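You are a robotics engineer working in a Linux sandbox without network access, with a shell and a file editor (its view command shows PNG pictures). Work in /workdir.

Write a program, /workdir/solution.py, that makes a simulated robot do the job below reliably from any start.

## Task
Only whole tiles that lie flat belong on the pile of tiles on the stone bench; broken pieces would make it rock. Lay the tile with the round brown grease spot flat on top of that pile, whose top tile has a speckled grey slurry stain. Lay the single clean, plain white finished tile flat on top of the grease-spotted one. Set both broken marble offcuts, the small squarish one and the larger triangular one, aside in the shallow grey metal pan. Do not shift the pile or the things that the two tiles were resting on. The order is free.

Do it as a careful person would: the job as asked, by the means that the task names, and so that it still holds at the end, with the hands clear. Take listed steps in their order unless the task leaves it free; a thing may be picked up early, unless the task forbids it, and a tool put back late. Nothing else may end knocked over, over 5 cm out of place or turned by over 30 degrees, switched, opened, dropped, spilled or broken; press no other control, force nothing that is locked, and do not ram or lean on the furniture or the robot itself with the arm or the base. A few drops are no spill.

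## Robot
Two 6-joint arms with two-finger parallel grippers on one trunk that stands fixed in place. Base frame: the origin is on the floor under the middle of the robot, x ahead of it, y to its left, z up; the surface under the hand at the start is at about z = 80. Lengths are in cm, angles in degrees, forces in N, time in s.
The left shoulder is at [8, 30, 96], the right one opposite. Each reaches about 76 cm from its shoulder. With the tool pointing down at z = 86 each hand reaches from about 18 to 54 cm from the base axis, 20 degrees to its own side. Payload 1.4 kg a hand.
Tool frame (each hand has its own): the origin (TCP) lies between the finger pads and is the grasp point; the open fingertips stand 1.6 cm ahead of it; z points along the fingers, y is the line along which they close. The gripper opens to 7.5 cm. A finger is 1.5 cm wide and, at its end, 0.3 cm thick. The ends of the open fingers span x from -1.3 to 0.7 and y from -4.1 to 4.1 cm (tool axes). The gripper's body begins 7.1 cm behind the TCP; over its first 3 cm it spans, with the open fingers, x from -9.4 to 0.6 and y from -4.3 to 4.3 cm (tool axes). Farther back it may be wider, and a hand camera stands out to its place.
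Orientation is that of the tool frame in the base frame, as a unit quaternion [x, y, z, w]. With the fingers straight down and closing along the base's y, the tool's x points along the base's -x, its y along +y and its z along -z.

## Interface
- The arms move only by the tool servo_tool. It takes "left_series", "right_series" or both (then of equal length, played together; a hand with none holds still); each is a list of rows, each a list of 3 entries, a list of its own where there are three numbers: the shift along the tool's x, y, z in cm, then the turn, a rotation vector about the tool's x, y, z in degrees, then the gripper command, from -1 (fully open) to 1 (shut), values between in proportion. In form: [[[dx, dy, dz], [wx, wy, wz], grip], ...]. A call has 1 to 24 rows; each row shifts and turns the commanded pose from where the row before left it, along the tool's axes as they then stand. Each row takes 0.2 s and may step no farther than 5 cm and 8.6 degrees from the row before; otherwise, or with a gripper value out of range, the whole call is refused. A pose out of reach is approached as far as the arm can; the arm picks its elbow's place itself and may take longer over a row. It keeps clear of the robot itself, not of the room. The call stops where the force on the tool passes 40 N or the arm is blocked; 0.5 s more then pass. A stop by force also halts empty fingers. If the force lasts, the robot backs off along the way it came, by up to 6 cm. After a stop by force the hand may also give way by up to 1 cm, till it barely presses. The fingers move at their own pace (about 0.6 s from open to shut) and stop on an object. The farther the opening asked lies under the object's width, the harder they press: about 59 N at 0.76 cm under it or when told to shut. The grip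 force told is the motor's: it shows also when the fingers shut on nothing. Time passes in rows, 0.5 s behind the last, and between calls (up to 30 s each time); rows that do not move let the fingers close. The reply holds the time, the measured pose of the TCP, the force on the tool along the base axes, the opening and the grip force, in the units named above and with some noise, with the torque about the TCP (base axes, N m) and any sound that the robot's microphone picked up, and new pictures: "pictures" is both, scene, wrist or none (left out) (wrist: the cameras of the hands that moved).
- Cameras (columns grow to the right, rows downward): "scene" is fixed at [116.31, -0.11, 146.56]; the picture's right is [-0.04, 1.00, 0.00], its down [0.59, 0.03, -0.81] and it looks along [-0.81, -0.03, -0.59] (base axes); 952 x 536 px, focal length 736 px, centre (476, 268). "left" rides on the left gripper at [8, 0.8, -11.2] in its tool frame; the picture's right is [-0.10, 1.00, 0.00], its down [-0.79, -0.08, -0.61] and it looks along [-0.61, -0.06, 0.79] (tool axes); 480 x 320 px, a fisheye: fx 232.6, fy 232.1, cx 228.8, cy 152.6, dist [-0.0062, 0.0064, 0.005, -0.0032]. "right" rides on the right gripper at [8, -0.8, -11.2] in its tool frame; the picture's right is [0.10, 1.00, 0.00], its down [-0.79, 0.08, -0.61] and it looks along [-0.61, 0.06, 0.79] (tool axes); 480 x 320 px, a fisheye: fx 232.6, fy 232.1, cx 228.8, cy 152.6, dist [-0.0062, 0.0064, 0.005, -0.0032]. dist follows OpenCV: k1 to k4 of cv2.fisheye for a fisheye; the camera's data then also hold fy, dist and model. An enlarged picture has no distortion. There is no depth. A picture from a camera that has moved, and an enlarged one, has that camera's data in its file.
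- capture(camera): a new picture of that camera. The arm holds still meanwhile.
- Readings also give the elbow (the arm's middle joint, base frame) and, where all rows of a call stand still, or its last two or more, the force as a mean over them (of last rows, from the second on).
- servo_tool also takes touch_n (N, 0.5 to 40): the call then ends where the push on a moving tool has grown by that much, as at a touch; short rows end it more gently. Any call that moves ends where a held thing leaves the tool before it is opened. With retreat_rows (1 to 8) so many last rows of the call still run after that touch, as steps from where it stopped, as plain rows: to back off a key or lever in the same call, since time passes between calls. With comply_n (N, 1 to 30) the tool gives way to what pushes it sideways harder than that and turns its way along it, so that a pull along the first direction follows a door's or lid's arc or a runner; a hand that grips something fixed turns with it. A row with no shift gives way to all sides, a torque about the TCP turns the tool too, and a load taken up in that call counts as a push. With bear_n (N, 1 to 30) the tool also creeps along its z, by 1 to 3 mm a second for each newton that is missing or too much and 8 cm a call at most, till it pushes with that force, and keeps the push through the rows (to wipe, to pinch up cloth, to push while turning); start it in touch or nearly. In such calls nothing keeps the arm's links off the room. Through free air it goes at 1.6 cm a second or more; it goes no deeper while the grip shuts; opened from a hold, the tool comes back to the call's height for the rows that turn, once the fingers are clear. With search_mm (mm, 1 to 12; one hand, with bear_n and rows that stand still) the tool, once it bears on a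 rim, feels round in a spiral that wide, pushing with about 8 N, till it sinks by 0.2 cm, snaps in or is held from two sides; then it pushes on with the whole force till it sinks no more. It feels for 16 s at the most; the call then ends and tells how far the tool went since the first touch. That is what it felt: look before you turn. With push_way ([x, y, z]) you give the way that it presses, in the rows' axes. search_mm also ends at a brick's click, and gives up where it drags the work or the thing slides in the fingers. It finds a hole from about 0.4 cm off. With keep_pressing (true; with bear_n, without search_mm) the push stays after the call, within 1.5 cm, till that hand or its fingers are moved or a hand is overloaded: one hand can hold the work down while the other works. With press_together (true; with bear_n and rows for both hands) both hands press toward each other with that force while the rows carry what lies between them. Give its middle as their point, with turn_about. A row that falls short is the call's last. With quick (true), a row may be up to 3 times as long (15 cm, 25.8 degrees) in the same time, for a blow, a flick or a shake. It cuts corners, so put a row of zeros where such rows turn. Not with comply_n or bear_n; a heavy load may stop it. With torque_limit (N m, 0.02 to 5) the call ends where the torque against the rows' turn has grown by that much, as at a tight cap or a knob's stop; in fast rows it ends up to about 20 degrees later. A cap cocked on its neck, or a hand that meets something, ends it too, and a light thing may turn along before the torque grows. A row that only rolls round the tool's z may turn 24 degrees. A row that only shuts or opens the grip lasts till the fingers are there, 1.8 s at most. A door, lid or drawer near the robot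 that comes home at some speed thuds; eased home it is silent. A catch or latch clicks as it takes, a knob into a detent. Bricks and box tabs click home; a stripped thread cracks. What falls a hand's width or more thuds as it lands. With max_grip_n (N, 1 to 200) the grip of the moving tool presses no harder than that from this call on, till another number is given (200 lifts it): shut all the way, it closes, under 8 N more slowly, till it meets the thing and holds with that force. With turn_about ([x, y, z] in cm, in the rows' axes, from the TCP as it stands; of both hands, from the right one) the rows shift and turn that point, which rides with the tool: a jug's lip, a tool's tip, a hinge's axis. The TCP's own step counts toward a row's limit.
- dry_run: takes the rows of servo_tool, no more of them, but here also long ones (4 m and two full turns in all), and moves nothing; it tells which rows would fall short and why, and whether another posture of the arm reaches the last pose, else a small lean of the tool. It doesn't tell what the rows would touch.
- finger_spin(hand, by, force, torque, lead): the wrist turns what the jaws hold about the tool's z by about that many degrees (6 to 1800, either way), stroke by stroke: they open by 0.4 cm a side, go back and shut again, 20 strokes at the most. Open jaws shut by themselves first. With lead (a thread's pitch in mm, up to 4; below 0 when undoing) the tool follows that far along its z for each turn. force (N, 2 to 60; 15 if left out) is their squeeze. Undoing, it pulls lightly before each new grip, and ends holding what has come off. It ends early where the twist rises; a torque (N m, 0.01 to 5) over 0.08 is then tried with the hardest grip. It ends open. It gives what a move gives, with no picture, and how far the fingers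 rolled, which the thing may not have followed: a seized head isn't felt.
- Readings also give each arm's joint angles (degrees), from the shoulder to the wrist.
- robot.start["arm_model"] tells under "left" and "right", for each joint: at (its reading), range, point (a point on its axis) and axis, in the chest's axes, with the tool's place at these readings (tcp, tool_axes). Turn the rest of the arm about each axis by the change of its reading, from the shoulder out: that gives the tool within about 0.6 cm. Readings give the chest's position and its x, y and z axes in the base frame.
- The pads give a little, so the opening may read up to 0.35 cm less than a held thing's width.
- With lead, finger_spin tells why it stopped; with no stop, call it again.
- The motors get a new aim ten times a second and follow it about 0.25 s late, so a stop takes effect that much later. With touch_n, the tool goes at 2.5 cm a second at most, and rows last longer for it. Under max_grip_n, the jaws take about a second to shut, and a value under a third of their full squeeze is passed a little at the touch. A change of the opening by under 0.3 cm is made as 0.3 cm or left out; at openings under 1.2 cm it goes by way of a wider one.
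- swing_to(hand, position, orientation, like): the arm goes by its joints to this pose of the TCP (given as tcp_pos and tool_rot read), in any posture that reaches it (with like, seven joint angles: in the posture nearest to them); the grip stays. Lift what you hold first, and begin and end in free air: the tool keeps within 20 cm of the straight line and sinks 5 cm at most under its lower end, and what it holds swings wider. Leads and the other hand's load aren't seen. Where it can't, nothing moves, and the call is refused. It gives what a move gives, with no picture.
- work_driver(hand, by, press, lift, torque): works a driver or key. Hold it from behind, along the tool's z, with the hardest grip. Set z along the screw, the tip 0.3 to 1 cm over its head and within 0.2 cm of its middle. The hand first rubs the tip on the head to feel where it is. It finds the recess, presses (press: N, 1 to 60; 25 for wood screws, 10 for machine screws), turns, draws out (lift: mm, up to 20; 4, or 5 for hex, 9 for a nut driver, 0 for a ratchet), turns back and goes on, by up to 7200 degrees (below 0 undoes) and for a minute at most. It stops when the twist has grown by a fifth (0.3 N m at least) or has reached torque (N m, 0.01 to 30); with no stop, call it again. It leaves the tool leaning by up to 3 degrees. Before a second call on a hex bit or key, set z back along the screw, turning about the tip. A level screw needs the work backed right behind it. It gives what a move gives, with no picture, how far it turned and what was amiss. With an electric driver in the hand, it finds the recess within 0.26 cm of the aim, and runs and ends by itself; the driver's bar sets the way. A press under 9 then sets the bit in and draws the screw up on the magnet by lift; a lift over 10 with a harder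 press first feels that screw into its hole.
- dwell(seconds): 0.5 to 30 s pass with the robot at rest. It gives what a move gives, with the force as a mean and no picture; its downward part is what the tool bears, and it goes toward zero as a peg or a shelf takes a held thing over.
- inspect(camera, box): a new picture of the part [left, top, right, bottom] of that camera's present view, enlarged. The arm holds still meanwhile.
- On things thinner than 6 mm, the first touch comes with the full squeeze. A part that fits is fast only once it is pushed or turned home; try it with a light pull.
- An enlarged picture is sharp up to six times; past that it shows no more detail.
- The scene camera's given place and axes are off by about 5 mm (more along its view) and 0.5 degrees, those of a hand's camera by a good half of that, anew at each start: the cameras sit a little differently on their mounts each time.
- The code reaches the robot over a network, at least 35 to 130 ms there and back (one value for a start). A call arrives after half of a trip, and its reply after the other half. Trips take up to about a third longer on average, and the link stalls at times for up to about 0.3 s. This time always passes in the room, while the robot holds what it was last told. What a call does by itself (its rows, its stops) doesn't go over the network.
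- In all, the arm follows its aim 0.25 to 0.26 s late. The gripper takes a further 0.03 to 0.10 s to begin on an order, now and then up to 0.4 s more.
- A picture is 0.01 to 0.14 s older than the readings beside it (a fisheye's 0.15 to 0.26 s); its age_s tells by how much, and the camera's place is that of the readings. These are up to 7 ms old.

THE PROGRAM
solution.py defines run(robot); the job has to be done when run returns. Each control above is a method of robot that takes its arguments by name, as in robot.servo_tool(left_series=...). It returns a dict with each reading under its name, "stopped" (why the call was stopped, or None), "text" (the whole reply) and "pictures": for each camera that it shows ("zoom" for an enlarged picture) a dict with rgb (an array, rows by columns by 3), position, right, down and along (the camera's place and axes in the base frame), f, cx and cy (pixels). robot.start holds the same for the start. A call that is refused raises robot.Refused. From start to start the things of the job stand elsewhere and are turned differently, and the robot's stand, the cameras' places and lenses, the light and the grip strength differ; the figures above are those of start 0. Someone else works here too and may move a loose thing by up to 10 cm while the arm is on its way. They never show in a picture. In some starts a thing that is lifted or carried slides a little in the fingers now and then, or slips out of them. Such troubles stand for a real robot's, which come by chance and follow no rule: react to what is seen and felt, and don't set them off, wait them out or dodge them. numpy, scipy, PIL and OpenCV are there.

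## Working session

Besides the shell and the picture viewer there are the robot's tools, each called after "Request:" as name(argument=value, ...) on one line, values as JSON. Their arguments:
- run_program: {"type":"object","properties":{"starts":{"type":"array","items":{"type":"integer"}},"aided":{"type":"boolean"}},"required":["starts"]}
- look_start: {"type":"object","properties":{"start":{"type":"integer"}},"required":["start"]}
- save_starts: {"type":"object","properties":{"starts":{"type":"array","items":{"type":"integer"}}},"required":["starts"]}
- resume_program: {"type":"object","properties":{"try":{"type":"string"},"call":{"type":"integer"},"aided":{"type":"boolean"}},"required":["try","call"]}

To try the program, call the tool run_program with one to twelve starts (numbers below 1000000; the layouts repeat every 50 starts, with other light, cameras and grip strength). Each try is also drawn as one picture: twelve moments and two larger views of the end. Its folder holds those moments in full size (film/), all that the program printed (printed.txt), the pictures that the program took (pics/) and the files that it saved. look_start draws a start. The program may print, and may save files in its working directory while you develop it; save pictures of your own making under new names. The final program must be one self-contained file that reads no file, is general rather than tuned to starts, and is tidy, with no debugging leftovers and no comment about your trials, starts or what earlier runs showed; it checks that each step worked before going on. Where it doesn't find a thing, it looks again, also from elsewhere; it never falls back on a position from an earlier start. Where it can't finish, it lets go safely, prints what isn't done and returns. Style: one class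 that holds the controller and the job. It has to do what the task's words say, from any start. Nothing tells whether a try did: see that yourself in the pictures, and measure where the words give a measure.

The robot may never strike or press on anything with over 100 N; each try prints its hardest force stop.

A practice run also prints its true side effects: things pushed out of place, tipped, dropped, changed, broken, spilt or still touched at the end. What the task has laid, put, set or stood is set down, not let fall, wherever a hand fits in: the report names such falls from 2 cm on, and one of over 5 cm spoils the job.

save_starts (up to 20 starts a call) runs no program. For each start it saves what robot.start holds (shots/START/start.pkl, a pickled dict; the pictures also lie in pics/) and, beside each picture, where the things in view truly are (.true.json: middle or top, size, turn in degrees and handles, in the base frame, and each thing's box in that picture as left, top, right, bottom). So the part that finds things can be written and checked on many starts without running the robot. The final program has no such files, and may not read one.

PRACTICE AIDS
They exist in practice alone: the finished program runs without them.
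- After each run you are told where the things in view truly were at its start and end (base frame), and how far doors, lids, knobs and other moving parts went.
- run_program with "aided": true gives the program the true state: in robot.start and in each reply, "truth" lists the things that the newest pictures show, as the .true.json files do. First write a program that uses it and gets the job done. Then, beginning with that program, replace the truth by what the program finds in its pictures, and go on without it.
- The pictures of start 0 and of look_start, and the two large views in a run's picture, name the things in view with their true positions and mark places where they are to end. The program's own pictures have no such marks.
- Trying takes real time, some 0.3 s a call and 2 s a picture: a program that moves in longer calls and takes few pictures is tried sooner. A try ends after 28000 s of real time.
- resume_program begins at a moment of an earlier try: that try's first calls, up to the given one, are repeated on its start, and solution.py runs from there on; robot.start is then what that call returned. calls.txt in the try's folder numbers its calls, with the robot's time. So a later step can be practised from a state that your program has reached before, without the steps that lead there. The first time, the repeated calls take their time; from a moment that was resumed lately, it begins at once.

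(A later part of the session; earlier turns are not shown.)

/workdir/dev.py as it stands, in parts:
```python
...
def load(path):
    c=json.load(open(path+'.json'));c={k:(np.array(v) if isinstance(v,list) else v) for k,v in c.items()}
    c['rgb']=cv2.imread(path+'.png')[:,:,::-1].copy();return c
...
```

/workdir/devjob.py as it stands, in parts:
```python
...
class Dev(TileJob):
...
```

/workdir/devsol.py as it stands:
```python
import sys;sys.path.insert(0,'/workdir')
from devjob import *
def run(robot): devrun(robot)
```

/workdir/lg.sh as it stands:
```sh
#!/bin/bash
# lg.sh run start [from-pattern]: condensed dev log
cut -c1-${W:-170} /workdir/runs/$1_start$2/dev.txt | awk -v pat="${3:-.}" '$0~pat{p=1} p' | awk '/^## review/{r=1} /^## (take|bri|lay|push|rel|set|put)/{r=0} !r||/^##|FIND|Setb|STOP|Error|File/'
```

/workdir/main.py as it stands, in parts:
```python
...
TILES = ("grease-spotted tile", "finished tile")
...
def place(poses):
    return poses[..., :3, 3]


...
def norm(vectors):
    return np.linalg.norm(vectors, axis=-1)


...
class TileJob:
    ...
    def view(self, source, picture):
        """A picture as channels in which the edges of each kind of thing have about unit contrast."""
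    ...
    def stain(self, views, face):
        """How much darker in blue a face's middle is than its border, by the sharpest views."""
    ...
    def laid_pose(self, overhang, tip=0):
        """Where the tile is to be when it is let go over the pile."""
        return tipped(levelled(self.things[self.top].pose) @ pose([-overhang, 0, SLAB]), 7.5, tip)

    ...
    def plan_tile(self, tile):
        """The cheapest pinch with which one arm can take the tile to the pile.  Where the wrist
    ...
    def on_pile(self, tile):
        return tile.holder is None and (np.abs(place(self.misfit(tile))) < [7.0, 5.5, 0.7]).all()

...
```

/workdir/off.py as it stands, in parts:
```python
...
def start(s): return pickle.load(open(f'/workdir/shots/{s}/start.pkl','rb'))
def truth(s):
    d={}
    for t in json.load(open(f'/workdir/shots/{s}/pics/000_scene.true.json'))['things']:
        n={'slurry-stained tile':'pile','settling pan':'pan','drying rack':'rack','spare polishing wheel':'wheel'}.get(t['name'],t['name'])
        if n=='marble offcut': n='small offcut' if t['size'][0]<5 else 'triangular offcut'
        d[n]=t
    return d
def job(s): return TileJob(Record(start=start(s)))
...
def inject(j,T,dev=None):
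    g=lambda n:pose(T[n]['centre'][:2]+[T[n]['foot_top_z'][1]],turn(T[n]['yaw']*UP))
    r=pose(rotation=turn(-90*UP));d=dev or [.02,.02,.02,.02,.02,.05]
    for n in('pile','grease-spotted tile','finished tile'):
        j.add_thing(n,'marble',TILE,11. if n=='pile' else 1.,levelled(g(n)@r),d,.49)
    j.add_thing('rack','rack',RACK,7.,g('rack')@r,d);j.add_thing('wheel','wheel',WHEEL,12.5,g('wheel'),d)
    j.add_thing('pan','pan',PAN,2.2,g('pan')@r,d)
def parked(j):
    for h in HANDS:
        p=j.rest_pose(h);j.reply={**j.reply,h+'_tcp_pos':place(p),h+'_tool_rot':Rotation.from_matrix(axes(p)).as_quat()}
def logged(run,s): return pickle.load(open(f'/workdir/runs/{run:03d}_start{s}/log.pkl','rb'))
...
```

View /workdir/v/a.png

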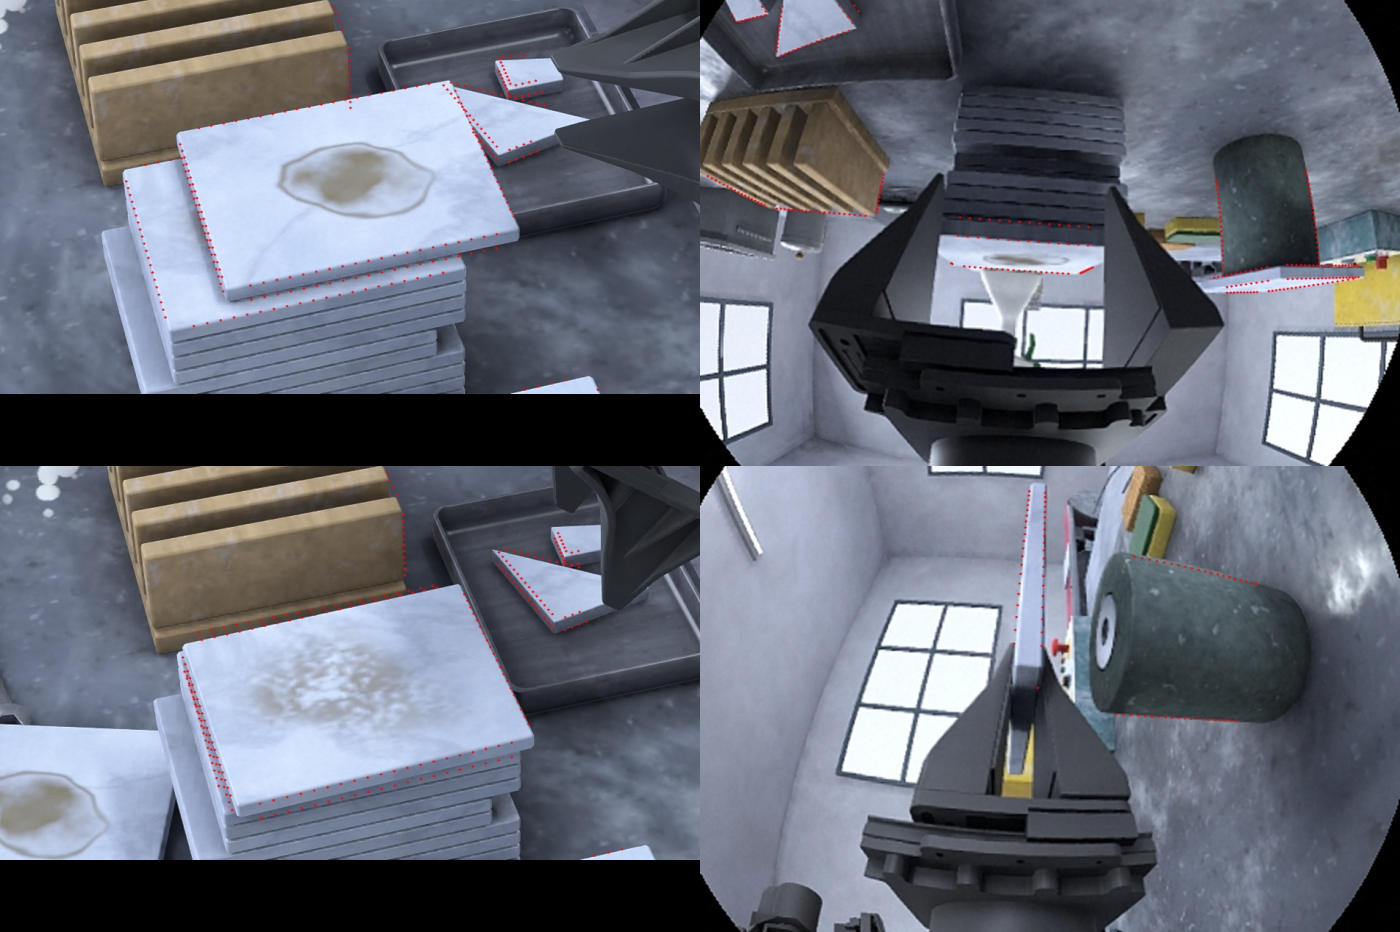

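```bash
cd /workdir; cat > solution.py <<'E'
def run(robot):
    print(robot.start['text'][:900])
    r=robot.inspect(camera='scene',box=[380,220,640,400])
    tr=r['truth'];tr=tr['things'] if isinstance(tr,dict) else tr
    print([(t['name'],t['centre'],t['tilt']) for t in tr if 'tile' in t['name'] and 'raw' not in t['name']])
E
```

```text
(no output)
```

Request:
resume_program(try="023_start26", call=186, aided=true)

```text
start 26: the program ran to its end; ended at 233 s after 1 calls; force stops 0; side effects: tile dirty is still touched; picture: runs/024_start26/film.png
truly, at the start (base frame, cm): grease-spotted tile middle [58.5, -15.2, 87.5], turned 90.0 degrees; slurry-stained tile middle [59.0, 5.0, 90.5], turned 90.0 degrees; finished tile middle [56.4, 27.5, 93.0], turned 90.0 degrees; marble offcut middle [43.1, 19.2, 80.5], turned 69.0 degrees; settling pan middle [42.0, -9.0, 81.1], turned 180.0 degrees; marble offcut middle [44.1, -30.3, 80.5], turned -25.0 degrees; drying rack middle [59.0, -20.0, 83.5], turned 90.0 degrees; spare polishing wheel middle [56.5, 27.9, 86.2], turned 90.0 degrees; batch card middle [68.0, -53.0, 80.1], turned -90.0 degrees; raw tile middle [59.0, 5.0, 88.5], turned 90.0 degrees; raw tile middle [59.0, 5.0, 89.5], turned 90.0 degrees; raw tile middle [59.0, 5.0, 87.5], turned 90.0 degrees; raw tile middle [59.0, 5.0, 84.5], turned 90.0 degrees; raw tile middle [59.0, 5.0, 83.5], turned 90.0 degrees; raw tile middle [59.0, 5.0, 82.5], turned 90.0 degrees; raw tile middle [59.0, 5.0, 81.5], turned 90.0 degrees
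truly, at the end (base frame, cm): grease-spotted tile middle [76.0, 0.0, 84.0], turned 66.0 degrees; slurry-stained tile middle [58.6, 5.4, 90.5], turned 92.0 degrees; finished tile middle [56.4, 27.5, 93.0], turned 90.0 degrees; marble offcut middle [40.0, -12.7, 80.9], turned -13.0 degrees; settling pan middle [42.0, -9.0, 81.1], turned 180.0 degrees; marble offcut middle [43.2, -8.7, 80.9], turned -37.0 degrees; raw tile middle [59.0, 5.0, 89.5], turned 90.0 degrees; raw tile middle [59.1, 5.0, 88.5], turned 90.0 degrees; raw tile middle [59.0, 5.0, 87.5], turned 90.0 degrees; raw tile middle [59.0, 5.0, 84.5], turned 90.0 degrees; raw tile middle [60.5, 5.0, 86.5], turned 90.0 degrees; raw tile middle [59.0, 5.0, 83.5], turned 90.0 degrees; raw tile middle [60.5, 5.0, 85.5], turned 90.0 degrees; raw tile middle [59.0, 5.0, 82.5], turned 90.0 degrees; raw tile middle [59.0, 5.0, 81.5], turned 90.0 degrees; raw tile middle [59.0, 5.0, 80.5], turned 90.0 degrees
t: 232.5
left_tcp_pos: [30.4, 44.73, 102.39]
left_tool_rot: [-0.248, 0.957, 0.053, 0.144]
left_contact_force: [-1.0, -0.5, -1.3]
left_moment: [-0.01, -0.03, -0.05]
left_width: 3.67
left_grip_force: 0.1
left_joint angles: [-30.1, -3.0, 0.0, 97.1, 68.5, 91.4, -1.2]
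left_elbow: [6.5, 30.31, 122.4]
right_tcp_pos: [50.06, 3.36, 91.03]
right_tool_rot: [-0.018, 0.95, -0.013, 0.31]
right_contact_force: [-7.5, -5.8, -2.3]
right_moment: [-0.02, 0.09, 0.09]
right_width: 7.48
right_grip_force: 0.0
right_joint angles: [41.8, 49.3, 0.0, 53.7, 49.0, 113.8, 33.6]
right_elbow: [22.39, -15.29, 113.19]
right joints allow a turn about the tool's z of: [80.0, -150.0]
chest position: [0.01, 0.01, 96.01]
chest axes: [[1.0, 0.0, 0.0], [0.0, 1.0, 0.0], [0.0, 0.0, 1.0]]
[('grease-spotted tile', [75.9, 0.2, 84.1], 27), ('slurry-stained tile', [58.6, 5.4, 90.5], 0), ('finished tile', [56.4, 27.5, 93.0], 0)]
```

Request:
resume_program(try="023_start26", call=185, aided=true)

```text
start 26: the program ran to its end; ended at 232 s after 1 calls; force stops 0; side effects: tile seal is still touched; picture: runs/025_start26/film.png
truly, at the start (base frame, cm): grease-spotted tile middle [58.5, -15.2, 87.5], turned 90.0 degrees; slurry-stained tile middle [59.0, 5.0, 90.5], turned 90.0 degrees; finished tile middle [56.4, 27.5, 93.0], turned 90.0 degrees; marble offcut middle [43.1, 19.2, 80.5], turned 69.0 degrees; settling pan middle [42.0, -9.0, 81.1], turned 180.0 degrees; marble offcut middle [44.1, -30.3, 80.5], turned -25.0 degrees; drying rack middle [59.0, -20.0, 83.5], turned 90.0 degrees; spare polishing wheel middle [56.5, 27.9, 86.2], turned 90.0 degrees; batch card middle [68.0, -53.0, 80.1], turned -90.0 degrees; raw tile middle [59.0, 5.0, 88.5], turned 90.0 degrees; raw tile middle [59.0, 5.0, 89.5], turned 90.0 degrees; raw tile middle [59.0, 5.0, 87.5], turned 90.0 degrees; raw tile middle [59.0, 5.0, 84.5], turned 90.0 degrees; raw tile middle [59.0, 5.0, 83.5], turned 90.0 degrees; raw tile middle [59.0, 5.0, 82.5], turned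 90.0 degrees; raw tile middle [59.0, 5.0, 81.5], turned 90.0 degrees
truly, at the end (base frame, cm): grease-spotted tile middle [58.7, 4.2, 91.5], turned 91.0 degrees; slurry-stained tile middle [59.1, 5.0, 90.5], turned 90.0 degrees; finished tile middle [56.4, 27.5, 93.0], turned 90.0 degrees; marble offcut middle [40.0, -12.7, 80.9], turned -13.0 degrees; settling pan middle [42.0, -9.0, 81.1], turned 180.0 degrees; marble offcut middle [43.2, -8.7, 80.9], turned -37.0 degrees; raw tile middle [59.1, 5.0, 89.5], turned 90.0 degrees; raw tile middle [59.1, 5.0, 88.5], turned 90.0 degrees; raw tile middle [59.1, 5.0, 87.5], turned 90.0 degrees; raw tile middle [59.0, 5.0, 84.5], turned 90.0 degrees; raw tile middle [60.5, 5.0, 86.5], turned 90.0 degrees; raw tile middle [59.0, 5.0, 83.5], turned 90.0 degrees; raw tile middle [60.5, 5.0, 85.5], turned 90.0 degrees; raw tile middle [59.0, 5.0, 82.5], turned 90.0 degrees; raw tile middle [59.0, 5.0, 81.5], turned 90.0 degrees; raw tile middle [59.0, 5.0, 80.5], turned 90.0 degrees
t: 231.8
left_tcp_pos: [30.4, 44.73, 102.39]
left_tool_rot: [-0.248, 0.957, 0.053, 0.144]
left_contact_force: [-1.0, -0.5, -1.3]
left_moment: [-0.01, -0.03, -0.05]
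left_width: 3.67
left_grip_force: 0.1
left_joint angles: [-30.1, -3.0, 0.0, 97.1, 68.5, 91.4, -1.2]
left_elbow: [6.5, 30.31, 122.4]
right_tcp_pos: [50.24, 3.43, 91.36]
right_tool_rot: [-0.019, 0.949, -0.01, 0.316]
right_contact_force: [-3.4, -1.5, -0.5]
right_moment: [0.01, 0.14, 0.01]
right_width: 7.48
right_grip_force: 0.0
right_joint angles: [41.8, 48.8, 0.0, 54.1, 48.2, 113.8, 33.2]
right_elbow: [22.29, -15.39, 113.39]
right joints allow a turn about the tool's z of: [80.0, -150.0]
chest position: [0.01, 0.01, 96.01]
chest axes: [[1.0, 0.0, 0.0], [0.0, 1.0, 0.0], [0.0, 0.0, 1.0]]
[('grease-spotted tile', [58.7, 4.2, 91.5], 0), ('slurry-stained tile', [59.1, 5.0, 90.5], 0), ('finished tile', [56.4, 27.5, 93.0], 0)]
```

```bash
cd /workdir; cat > solution.py <<'E'
import numpy as np
from scipy.spatial.transform import Rotation as R
def run(robot):
    A=R.from_quat(robot.start['right_tool_rot']).as_matrix()
    for i in range(10):
        r=robot.servo_tool(right_series=[[(np.array([.15,0,0])@A).tolist(),[0,0,0],-1]])
        q=robot.inspect(camera='scene',box=[380,220,640,400])
        tr=q['truth'];tr=tr['things'] if isinstance(tr,dict) else tr
        print(r['right_tcp_pos'],r['right_contact_force'],[(t['centre'],t['yaw']) for t in tr if t['name'][:4] in('grea','slur')])
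E
```

```text
(no output)
```

Request:
resume_program(try="023_start26", call=185, aided=true)

```text
start 26: the program ran to its end; ended at 240 s after 20 calls; force stops 0; side effects: tile dirty is still touched; tile seal is still touched; picture: runs/026_start26/film.png
truly, at the start (base frame, cm): grease-spotted tile middle [58.5, -15.2, 87.5], turned 90.0 degrees; slurry-stained tile middle [59.0, 5.0, 90.5], turned 90.0 degrees; finished tile middle [56.4, 27.5, 93.0], turned 90.0 degrees; marble offcut middle [43.1, 19.2, 80.5], turned 69.0 degrees; settling pan middle [42.0, -9.0, 81.1], turned 180.0 degrees; marble offcut middle [44.1, -30.3, 80.5], turned -25.0 degrees; drying rack middle [59.0, -20.0, 83.5], turned 90.0 degrees; spare polishing wheel middle [56.5, 27.9, 86.2], turned 90.0 degrees; batch card middle [68.0, -53.0, 80.1], turned -90.0 degrees; raw tile middle [59.0, 5.0, 88.5], turned 90.0 degrees; raw tile middle [59.0, 5.0, 89.5], turned 90.0 degrees; raw tile middle [59.0, 5.0, 87.5], turned 90.0 degrees; raw tile middle [59.0, 5.0, 84.5], turned 90.0 degrees; raw tile middle [59.0, 5.0, 83.5], turned 90.0 degrees; raw tile middle [59.0, 5.0, 82.5], turned 90.0 degrees; raw tile middle [59.0, 5.0, 81.5], turned 90.0 degrees
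truly, at the end (base frame, cm): grease-spotted tile middle [59.5, 4.2, 91.5], turned 91.0 degrees; slurry-stained tile middle [59.5, 5.0, 90.5], turned 91.0 degrees; finished tile middle [56.4, 27.5, 93.0], turned 90.0 degrees; marble offcut middle [40.0, -12.7, 80.9], turned -13.0 degrees; settling pan middle [42.0, -9.0, 81.1], turned 180.0 degrees; marble offcut middle [43.2, -8.7, 80.9], turned -37.0 degrees; raw tile middle [59.2, 5.0, 89.5], turned 90.0 degrees; raw tile middle [59.2, 5.0, 88.5], turned 90.0 degrees; raw tile middle [59.2, 5.0, 87.5], turned 90.0 degrees; raw tile middle [59.1, 5.0, 84.5], turned 90.0 degrees; raw tile middle [60.7, 5.0, 86.5], turned 90.0 degrees; raw tile middle [59.1, 5.0, 83.5], turned 90.0 degrees; raw tile middle [60.6, 5.0, 85.5], turned 90.0 degrees; raw tile middle [59.1, 5.0, 82.5], turned 90.0 degrees; raw tile middle [59.0, 5.0, 81.5], turned 90.0 degrees; raw tile middle [59.0, 5.0, 80.5], turned 90.0 degrees
[50.38, 3.45, 91.33] [-7.5, -5.1, -0.5] [([58.8, 4.2, 91.5], 91.0), ([59.1, 5.0, 90.5], 90.0)]
[50.44, 3.49, 91.32] [-7.2, -5.2, -1.7] [([58.9, 4.2, 91.5], 91.0), ([59.1, 5.0, 90.5], 90.0)]
[50.6, 3.51, 91.35] [-8.0, -6.1, -0.9] [([59.1, 4.2, 91.5], 91.0), ([59.2, 5.0, 90.5], 90.0)]
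[50.63, 3.5, 91.36] [-7.7, -4.7, 0.1] [([59.1, 4.2, 91.5], 91.0), ([59.2, 5.0, 90.5], 90.0)]
[50.66, 3.53, 91.29] [-8.5, -4.7, -0.4] [([59.1, 4.2, 91.5], 91.0), ([59.2, 5.0, 90.5], 90.0)]
[50.7, 3.54, 91.25] [-9.3, -5.2, -0.6] [([59.2, 4.2, 91.5], 91.0), ([59.2, 5.0, 90.5], 90.0)]
[50.72, 3.52, 91.26] [-9.4, -4.8, -1.2] [([59.2, 4.2, 91.5], 91.0), ([59.3, 5.0, 90.5], 90.0)]
[50.82, 3.53, 91.24] [-9.3, -4.2, -0.8] [([59.3, 4.2, 91.5], 91.0), ([59.3, 5.0, 90.5], 90.0)]
[50.95, 3.58, 91.22] [-10.3, -5.2, -0.4] [([59.4, 4.2, 91.5], 91.0), ([59.4, 5.0, 90.5], 91.0)]
[51.02, 3.61, 91.19] [-9.1, -5.3, -0.6] [([59.5, 4.2, 91.5], 91.0), ([59.5, 5.0, 90.5], 91.0)]
```

```bash
cd /workdir; cp devsol.py solution.py; for d in runs/0*; do f=$d/dev.txt; [ -f $f ] || continue; awk -v d=${d#runs/} '/^## /{ph=$2" "$5$6} /^## lay_tile/{n++} /STOPPED|Setback/{ if (ph ~ /lay_tile/ && $0 !~ /^Setback: the (left|right) hand was/) e=e" | "ph": "substr($0,1,90)} END{if(n) print d,n,e}' $f; done | awk '{t+=$2; r++} /\|/{print} END{print r" tries, "t" carries"}'
```

```text
012_start19 3  | lay_tile ['grease-spottedtile']:    STOPPED 135 stopped in row 6 (right hand): the held thing left the tool; the commanded 
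019_start61 2  | lay_tile ['finishedtile']:    STOPPED 190 stopped in row 6 (right hand): the held thing left the tool; the commanded 
023_start20 3  | lay_tile ['finishedtile']:    STOPPED 227 stopped in row 4 (right hand): the arm was blocked; the commanded pose is n
023_start26 2  | lay_tile ['finishedtile']:    STOPPED 239 stopped in row 10 (right hand): the held thing left the tool; the commanded
023_start29 3  | lay_tile ['finishedtile']:    STOPPED 210 stopped in row 4 (right hand): the arm was blocked; the commanded pose is n
40 tries, 82 carries
```

```bash
cd /workdir; W=170 ./lg.sh 012 19 'take_tile.*grease' | sed -n 14,50p; for f in runs/01[49]*/dev.txt runs/02[23]*/dev.txt; do grep -A8 "^## lay_tile.*finished" $f | grep -m1 "^ reach" | awk -v f=${f:5:12} '{$1="";print f,$0}' | cut -c1-140; done
```

```text
 obs 127 r d0.1 grea 0.91 [ 0.14  0.26 -0.22]/0.2
 obs 127 r d0.0 rack 0.82 [ 0.1  -0.17 -0.09]/0.6
 grip right call 133 0.0 -> 0.99 59.6 moved [ 0.11  0.04 -0.04 -0.11 -0.11  0.46] F [-0.6, 0.2, 0.6]
 bear right call 134 1.0 moved [ 0.04  0.02 -0.02 -0.15  0.13 -0.2 ] F [-0.8, -0.8, -2.1] 60.5
## lay_tile 134 t=188 ['grease-spotted tile']
   STOPPED 135 stopped in row 6 (right hand): the held thing left the tool; the commanded pose is now the measured one
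Setback: the right hand was stopped: stopped in row 6 (right hand): the held thing left the tool; the commanded pose is now the measured one
## review 136 t=191 []
FIND pan 161 7 True [-0.35  0.6   0.  ]/1.0
## bring 161 t=223 ['grease-spotted tile']
## take_tile 161 t=223 ['grease-spotted tile']
 reach right call 163 [47.96 -3.95 95.9 ] miss [ 0.08 -0.08 -0.1  -0.2   0.02 -0.09] F [-0.6, 0.5, -1.1] w 4.36
 obs 164 r d0.2 grea 0.78 [ 0.17  0.1  -0.21]/0.2 | pile 0.95 [ 0.18  0.27 -0.3 ]/0.1
 obs 164 r d0.0 rack 0.60 [ 0.24 -0.21 -0.06]/0.1
 obs 164 r d0.0 tria 1.00 [ 0.26 -0.59 -0.17]/0.1
 obs 164 r d0.0 smal 1.00 [-0.16  0.19 -0.2 ]/0.4
 reach right call 166 [47.97 -3.95 87.9 ] miss [ 0.06 -0.01  0.02  0.31 -0.18  0.3 ] F [-1.4, -0.6, -0.1] w 4.36
 obs 167 r d0.1 grea 1.00 [ 0.17  0.1  -0.21]/0.2
 obs 167 r d0.0 rack 0.82 [ 0.24 -0.21 -0.06]/0.2
 reach right call 168 [49.52 -4.19 87.91] miss [-0.01 -0.16 -0.08 -0.19  0.16 -0.25] F [-2.5, -3.0, 3.6] w 4.36
 reach right call 169 [50.97 -4.38 87.9 ] miss [-0.02 -0.01 -0.02  0.13 -0.12  0.1 ] F [-2.2, -2.0, 2.4] w 4.36
 reach right call 170 [52.43 -4.56 87.9 ] miss [ 0.06 -0.01  0.05  0.13  0.1   0.03] F [-3.2, -2.4, 1.8] w 4.36
 obs 171 r d0.0 grea 0.84 [ 0.17  0.1  -0.21]/0.2
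 obs 171 r d0.0 rack 0.91 [ 0.24 -0.21 -0.05]/0.2
 grip right call 177 0.0 -> 0.99 60.1 moved [ 0.07  0.04 -0.15 -0.3  -0.16 -0.06] F [-1.4, -0.3, 0.1]
 bear right call 178 1.0 moved [ 0.07 -0.02  0.06 -0.06 -0.05 -0.01] F [-1.2, 0.0, -3.7] 60.1
## lay_tile 178 t=261 ['grease-spotted tile']
 reach right call 180 [52.61 -4.55 94.58] miss [-0.01 -0.02 -0.14 -0.07  0.22 -0.1 ] F [3.5, 2.6, -5.8] w 0.99
 obs 181 s  grea 0.96 [0.37 0.26 0.1 ]/0.5 tilt 2.0/2
 obs 182 r d0.1 rack 0.79 [ 0.23 -0.22 -0.06]/0.2
 obs 182 r d0.0 grea 0.75 [0.34 0.25 0.02]/0.5 tilt 2.2/2
 obs 182 r d0.0 smal 1.00 [-0.16  0.18 -0.2 ]/0.2
 reach right call 184 [49.37 13.67 94.81] miss [ 0.1  -0.08  0.27  0.38 -0.14 -0.09] F [0.4, 1.1, -4.8] w 0.99
 obs 185 s  grea 0.98 [ 0.12  0.44 -0.14]/0.7 tilt 1.5/1
 obs 186 r d0.1 pile 0.78 [ 0.18  0.27 -0.29]/0.1
 obs 186 r d0.0 grea 0.95 [ 0.07  0.43 -0.24]/0.7 tilt 1.5/1
 obs 186 r d0.1 smal 1.00 [-0.17  0.19 -0.2 ]/0.2
019_start10/  left call 208 [50.46 28.98 96.83] miss [ 0.13 -0.09 0.01 -0.01 0.13 -0.11] F [4.2, -1.2, -8.9] w 0.98
019_start12/  right call 206 [45.45 24.2 96.69] miss [-0.01 0.11 0.93 0.9 -0.14 0.39] F [3.3, 7.7, -7.1] w 0.99
019_start25/  left call 293 [55.42 32.22 96.41] miss [ 0. 0.08 -0.14 -0.17 0.36 0.15] F [4.0, 2.5, -7.5] w 0.98
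019_start39/  left call 203 [49.97 23.54 97.31] miss [-0.03 -0.09 -0.01 -0.26 0.27 -0.11] F [5.5, -3.4, -9.1] w 0.99
019_start56/  left call 206 [50.82 27.33 96.38] miss [-0.1 0.05 -0.29 0.42 0.21 0.03] F [-0.8, -0.4, -0.9] w 0.99
019_start61/  right call 187 [50.59 24.26 97.28] miss [ 0.06 0.02 0.15 0.11 -0. 0.12] F [9.0, 16.8, -8.7] w 0.99
019_start63/  right call 205 [45.64 23.82 96.54] miss [ 0.11 0.01 -1.02 -1.1 0.69 -0.02] F [5.2, 14.2, -9.7] w 0.99
019_start64/  left call 182 [50.28 23.61 97.22] miss [ 0.04 -0.17 0.05 -0.01 0.1 -0.12] F [2.2, -1.6, -6.2] w 0.97
019_start66/  left call 192 [54.8 27.26 96.22] miss [ 0.04 0.19 -0.16 -0. 0.36 -0. ] F [7.4, 1.8, -9.5] w 0.98
019_start7/d  left call 201 [50.16 23.61 97.11] miss [-0.01 0.07 -0.13 0.2 0.35 0.1 ] F [3.8, -2.3, -4.7] w 0.99
022_start11/  right call 211 [50.73 24.09 96.38] miss [-0.06 0.19 -0.1 -0.17 0.06 0.17] F [5.8, 8.3, -7.8] w 0.99
023_start13/  right call 193 [45.82 23.59 96.41] miss [-0.23 0.14 0.22 -0. -0.01 0.23] F [-0.7, -4.1, -4.3] w 0.98
023_start15/  left call 208 [50.06 23.78 97.05] miss [ 0.07 -0.02 -0.27 0.05 0.57 -0.17] F [3.2, -1.1, -3.9] w 0.99
023_start17/  right call 206 [50.58 28.85 96.73] miss [-0.07 0.14 1.07 0.49 -0.19 0.35] F [-3.5, -6.1, -4.8] w 0.99
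023_start20/  right call 230 [45.14 29.14 96.77] miss [ 0.05 -0.02 -2.47 -3.41 1.44 0.65] F [6.7, 19.2, -8.1] w 0.99
023_start21/  right call 204 [45.06 22.97 96.23] miss [-0.06 0.11 -0.48 -0.6 0.3 0.24] F [5.0, 11.9, -8.5] w 0.97
023_start22/  left call 223 [55.21 32.71 96.18] miss [ 0.01 -0.06 -0.09 -0.02 0.28 0.11] F [5.8, 3.8, -10.0] w 0.97
023_start23/  left call 201 [50.53 23.79 97.4 ] miss [ 0.05 -0.01 -0.18 0.48 0.32 -0.1 ] F [0.8, -0.5, -7.7] w 0.97
023_start24/  left call 201 [54.52 28.44 97.19] miss [ 0.13 -0.15 -0.07 -0.01 0.21 -0.4 ] F [3.2, -1.5, -6.8] w 0.99
023_start26/  right call 236 [50.17 24.07 96.17] miss [ 0.05 0.1 0.89 0.5 -0.14 0.23] F [8.8, 16.4, -8.0] w 0.99
023_start27/  right call 207 [50.12 24.32 96.58] miss [-0.18 0. -0.02 -0.51 0.28 0.06] F [7.2, 13.1, -9.1] w 0.98
023_start29/  right call 213 [45.38 30.08 97.24] miss [ 0.05 0.18 -2.33 -4.21 1.3 0.44] F [4.1, 9.8, -5.9] w 0.98
```

```bash
cd /workdir; cat > t44.py <<'E'
from devjob import *
for run,s,a,b in ((23,20,225,235),(23,29,208,218),(23,26,233,240),(19,61,184,191),(23,24,198,206)):
    soft=pickle.load(open(f'runs/{run:03d}_start{s}/soft.pkl','rb'));print(s)
    for k in soft:
        if a<=k[0]<=b: print(k[0],k[1][0],'read',np.round(k[3],1),'cmd-read',np.round(k[2]-k[3],1),'load',np.round(k[4],2))
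j=job(0);print(j.arms['right'].limits)
E
PR=2 timeout 100 python t44.py
```

```text
20
225 r read [ 68.8  76.3  47.4 -38.9 129.1 -90.9] cmd-read [-0.3 -0.2 -0.2  1.2 -0.3  0.6] load [ 0.  0.  0.  0.  0. -0.]
226 r read [ 68.6  76.6  45.2 -36.6 128.8 -90.6] cmd-read [-0.1 -1.3 -3.  -5.5 -0.5 -0.8] load [0.   3.5  2.27 1.11 0.07 0.22]
227 r read [ 68.7  75.   43.9 -28.5 128.7 -89.5] cmd-read [-0.3 -4.4 -2.2 -8.7 -0.4 -1.9] load [ 0.    3.52  2.29  1.12 -0.01  0.22]
229 r read [ 68.7  74.9  39.8 -21.  128.8 -89.4] cmd-read [ -0.2  -8.7   2.2 -12.3  -0.6  -2. ] load [ 0.    3.53  2.31  1.12 -0.06  0.22]
230 r read [ 68.5  72.4  43.7 -22.1 127.9 -89.5] cmd-read [ -0.1 -10.3   3.  -14.8  -0.1  -2.1] load [ 0.    3.53  2.32  1.13 -0.06  0.21]
233 r read [ 57.1  29.4 127.  -66.1 116.3 -88.6] cmd-read [ -0.6  -2.8  -0.3 -19.8  -0.5   0.6] load [ 0.    2.65  2.03  1.3  -0.    0.21]
234 r read [ 57.2  30.5 127.  -70.5 116.  -88.9] cmd-read [ -0.6  -1.2  -1.8 -18.4  -0.1   0.3] load [0.   2.66 2.02 1.3  0.04 0.21]
29
208 r read [ 66.8  68.7  63.6 -47.4 147.   91.4] cmd-read [ 11.5   9.3 -19.6  13.8  -2.7   2.2] load [0. 0. 0. 0. 0. 0.]
209 r read [ 66.8  69.9  61.  -46.6 147.1  91.4] cmd-read [ 11.4   9.  -25.3  10.   -2.8   4.9] load [ 0.    3.51  2.32  1.24  0.08 -0.33]
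210 r read [ 66.8  67.8  59.7 -38.  146.9  91.7] cmd-read [ 11.3   7.2 -27.    7.5  -2.7   4.8] load [ 0.    3.54  2.36  1.25  0.01 -0.33]
212 r read [ 66.8  67.1  57.2 -32.2 147.   91.7] cmd-read [ 11.2   4.8 -26.8   6.7  -2.8   4.8] load [ 0.    3.55  2.39  1.25 -0.03 -0.33]
213 r read [ 66.7  65.5  58.  -30.5 146.4  90.9] cmd-read [ 11.2   1.1 -20.7   1.3  -2.6   6.4] load [ 0.    3.55  2.4   1.26 -0.04 -0.33]
216 r read [ 51.8  20.4 131.8 -57.3 130.   94.6] cmd-read [ 10.1   3.1  -7.7 -15.5  -2.8  11. ] load [ 0.    2.69  2.25  1.44 -0.04 -0.33]
217 r read [ 51.8  21.6 133.3 -63.5 130.2  96.9] cmd-read [ 10.3   5.3  -8.9 -14.6  -2.   10.8] load [ 0.    2.67  2.2   1.44 -0.01 -0.33]
26
233 r read [ 62.1  80.1  40.3 -29.2 131.8 -91.2] cmd-read [ 0.   0.7  0.  -0.4  0.  -0.4] load [ 0.  0.  0.  0. -0.  0.]
234 r read [ 62.1  81.9  36.9 -28.8 132.  -91.6] cmd-read [ 0.1 -1.5 -2.4 -5.  -0.1 -1. ] load [0.   3.53 2.28 1.1  0.   0.16]
235 r read [ 62.   79.7  36.2 -24.  131.9 -91.7] cmd-read [ 0.  -4.5 -1.  -5.8 -0.2 -0.8] load [ 0.    3.54  2.29  1.11 -0.03  0.16]
236 r read [ 62.   76.7  37.5 -24.6 131.7 -91.4] cmd-read [ 0.2 -3.8 -0.6 -6.9  0.  -0.6] load [0.   3.54 2.3  1.11 0.01 0.16]
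239 r read [ 56.9  48.4  87.5 -57.  125.6 -92. ] cmd-read [ -9.6 -15.8  33.3 -18.  -11.   -0.5] load [0.   3.15 2.2  1.17 0.15 0.15]
61
184 r read [ 60.   72.9  56.  -37.2 149.5  87.8] cmd-read [-0.1  0.6 -0.1 -0.   0.   0.2] load [ 0.  0.  0.  0. -0.  0.]
185 r read [ 59.9  73.9  52.6 -36.2 149.6  88. ] cmd-read [-0.  -1.3 -1.8 -6.4  0.1  2.2] load [ 0.    3.58  2.36  1.24 -0.   -0.38]
186 r read [ 60.   71.6  52.6 -31.4 149.8  87.9] cmd-read [-0.1 -4.2 -1.3 -6.5 -0.1  2.2] load [ 0.    3.58  2.37  1.24 -0.04 -0.38]
187 r read [ 59.8  69.4  53.  -32.1 149.4  88.1] cmd-read [-0.  -4.  -1.4 -6.9 -0.   2.4] load [ 0.    3.58  2.39  1.24 -0.   -0.38]
190 r read [ 57.4  53.8  75.8 -51.6 147.6  90.6] cmd-read [-12.5 -22.7  46.3 -22.2 -11.4   1.6] load [ 0.    3.37  2.35  1.26  0.15 -0.38]
24
198 l read [ 18.3  32.5 134.1 -77.4 128.  -89.7] cmd-read [-0.2  0.1 -0.4  0.3 -0.1 -0.6] load [0. 0. 0. 0. 0. 0.]
199 l read [ 18.3  32.3 134.  -77.7 127.8 -90. ] cmd-read [-0.2 -1.1 -2.  -5.2 -0.1 -1.9] load [0.   2.32 1.65 1.09 0.02 0.28]
200 l read [ 18.2  24.8 133.1 -68.4 127.8 -90. ] cmd-read [-0.1 -1.9 -2.2 -6.  -0.1 -1.9] load [0.   2.33 1.8  1.09 0.01 0.28]
201 l read [ 18.3  24.8 133.1 -69.3 127.4 -89.9] cmd-read [-0.  -2.1 -1.2 -6.7  0.2 -1.6] load [0.   2.33 1.8  1.09 0.02 0.28]
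204 l read [ 45.4  42.6 104.2 -61.8 154.8 -89.7] cmd-read [ 0.  -0.9 -1.8 -2.6  0.3 -1.8] load [0.   2.36 1.5  0.62 0.1  0.24]
205 l read [ 45.4  42.4 103.9 -59.9 154.9 -88.8] cmd-read [-0.1 -1.4 -1.8 -3.2  0.4 -1.9] load [0.   2.36 1.51 0.62 0.07 0.24]
[[-148.  173.]
 [ -88.  118.]
 [   2.  175.]
 [ -88.   88.]
 [   2.  178.]
 [-118.  118.]]
```

```bash
cd /workdir; cat > t45.py <<'E'
from off import *
import main
seen=set()
for s in range(40):
    T=truth(s);key=tuple(T['pile']['centre'][:2])
    if key in seen: continue
    seen.add(key);j=job(s);inject(j,T);parked(j)
    j.things['grease-spotted tile support']=j.things.pop('rack');j.things['finished tile support']=j.things.pop('wheel')
    out=[]
    for name in TILES:
        for hands in (('left',),('right',)):
            orig=j.tip_costs
            j.tip_costs=lambda h,p,t,hands=hands,orig=orig: orig(h,p,t)+(0 if h in hands else 5000)
            try:
                p=j.plan_tile(j.things[name]);out.append('%s %s tip %.1f cost %.0f reach %.0f'%(name[:4],p.hand[0],p.tip,p.cost,norm((place(p.path[2])-j.arms[p.hand].points[0])[:2])))
            except Setback: out.append(name[:4]+' '+hands[0][0]+' none')
            del j.tip_costs
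        if name==TILES[0]:
            j.things[name].pose=j.laid_pose(0);j.stacked.append(name)
    print(s,key,' | '.join(out))
E
timeout 550 python t45.py
```

```text
0 (59.0, 5.0) grea l tip 0.0 cost 50 reach 61 | grea r tip 5.0 cost 42 reach 50 | fini l tip 5.0 cost 28 reach 45 | fini r tip 0.0 cost 29 reach 70
1 (64.0, 10.0) grea l tip 0.0 cost 49 reach 62 | grea r tip 0.0 cost 36 reach 57 | fini l tip 2.5 cost 22 reach 49 | fini r tip 0.0 cost 33 reach 76
3 (54.0, 5.0) grea l tip 0.0 cost 53 reach 58 | grea r tip 7.5 cost 46 reach 46 | fini l tip 7.5 cost 34 reach 40 | fini r tip 0.0 cost 32 reach 67
4 (54.0, 10.0) grea l tip 2.5 cost 64 reach 54 | grea r tip 2.5 cost 41 reach 48 | fini l tip 7.5 cost 34 reach 39 | fini r tip 0.0 cost 32 reach 70
5 (59.0, 10.0) grea l tip 2.5 cost 56 reach 58 | grea r tip 0.0 cost 38 reach 52 | fini l tip 5.0 cost 32 reach 44 | fini r tip 0.0 cost 30 reach 73
6 (59.0, 0.0) grea l tip 0.0 cost 46 reach 65 | grea r tip 7.5 cost 47 reach 49 | fini l tip 2.5 cost 24 reach 45 | fini r tip 0.0 cost 33 reach 66
16 (64.0, 0.0) grea l tip 0.0 cost 43 reach 68 | grea r tip 0.0 cost 37 reach 53 | fini l tip 0.0 cost 17 reach 49 | fini r tip 0.0 cost 26 reach 69
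22 (64.0, 5.0) grea l tip 0.0 cost 46 reach 65 | grea r tip 0.0 cost 34 reach 55 | fini l tip 0.0 cost 21 reach 49 | fini r tip 0.0 cost 28 reach 73
```

```bash
cd /workdir; cat > t46.py <<'E'
from devjob import *
import glob
for d in sorted(glob.glob('runs/02[23]_start*')+glob.glob('runs/019_start*')):
    run,s=int(d[5:8]),int(d.split('start')[1]);st,log=logged(run,s);out={}
    for c,a,r,n,dd in log:
        if c!='inspect' or 'pile' not in dd['things']: continue
        j=Dev(Record(start=st));j.draw=False;j.__dict__.update(dd);j.reply=r
        v=j.view('scene',r['pictures']['zoom'])
        for name in('pile',)+TILES:
            t=j.things.get(name)
            if t is None or t.holder: continue
            x=j.stain([v],t)
            if x: out.setdefault(name[:4]+('*' if name!='pile' and j.on_pile(t) else ''),[]).append(round(float(x),2))
    print(s,out)
E
timeout 550 python t46.py
```

```text
10 {'grea': [0.36], 'fini': [0.05, 0.04], 'pile': [0.23], 'grea*': [0.4, 0.41], 'fini*': [0.04, -0.0]}
12 {'grea': [0.47], 'fini': [0.05], 'grea*': [0.46, 0.45], 'fini*': [0.04, -0.01]}
25 {'grea': [0.47], 'fini': [0.06], 'grea*': [0.47, 0.46, 0.47], 'fini*': [0.06, 0.01]}
39 {'grea': [0.36], 'fini': [0.04, 0.03, 0.03, 0.03], 'pile': [0.22], 'grea*': [0.4, 0.41], 'fini*': [0.03, 0.0]}
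56 {'grea': [0.38], 'fini': [0.01], 'pile': [0.18], 'grea*': [0.36, 0.36], 'fini*': [0.01, -0.0]}
61 {'grea': [0.41], 'fini': [0.05], 'pile': [0.24], 'grea*': [0.43, 0.41]}
63 {'grea': [0.41], 'fini': [0.03], 'grea*': [0.42, 0.42], 'fini*': [0.03, 0.01]}
64 {'grea': [0.42], 'fini': [0.01], 'grea*': [0.42, 0.43], 'fini*': [0.01, 0.0]}
66 {'grea': [0.49], 'fini': [0.07], 'grea*': [0.47, 0.46], 'fini*': [0.06, -0.01]}
7 {'grea': [0.37], 'fini': [0.04, 0.04, 0.04, 0.03, 0.03], 'pile': [0.22], 'grea*': [0.41, 0.4], 'fini*': [0.03, 0.01]}
11 {'grea': [0.49], 'fini': [0.06], 'grea*': [0.46, 0.44], 'fini*': [0.05, 0.0]}
13 {'grea': [0.47], 'fini': [0.07], 'grea*': [0.48, 0.45], 'fini*': [0.06, 0.0]}
15 {'grea': [0.43], 'fini': [0.01], 'grea*': [0.42, 0.42], 'fini*': [0.02, -0.0]}
17 {'grea': [0.44], 'fini': [0.07], 'grea*': [0.46, 0.42], 'fini*': [0.05, 0.01]}
20 {'grea': [0.44], 'fini': [0.03], 'grea*': [0.44, 0.43], 'fini*': [0.04, -0.01]}
21 {'grea': [0.42], 'fini': [0.05], 'pile': [0.26], 'grea*': [0.45, 0.44], 'fini*': [0.04, -0.01]}
22 {'grea': [0.48], 'fini': [0.06], 'grea*': [0.43, 0.42], 'fini*': [0.05, -0.0]}
23 {'grea': [0.4], 'fini': [0.05], 'grea*': [0.41, 0.39], 'fini*': [0.04, -0.01]}
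24 {'grea': [0.45, 0.63], 'fini': [0.06, 0.06], 'pile': [0.27], 'grea*': [0.47, 0.46], 'fini*': [0.05, 0.0]}
26 {'grea': [0.46], 'fini': [0.05], 'grea*': [0.46, 0.15, 0.27]}
27 {'grea': [0.42], 'fini': [0.06], 'grea*': [0.4, 0.38], 'fini*': [0.04, -0.01]}
29 {'grea': [0.47], 'fini': [0.03], 'grea*': [0.46, 0.45], 'fini*': [0.04, 0.0]}
```

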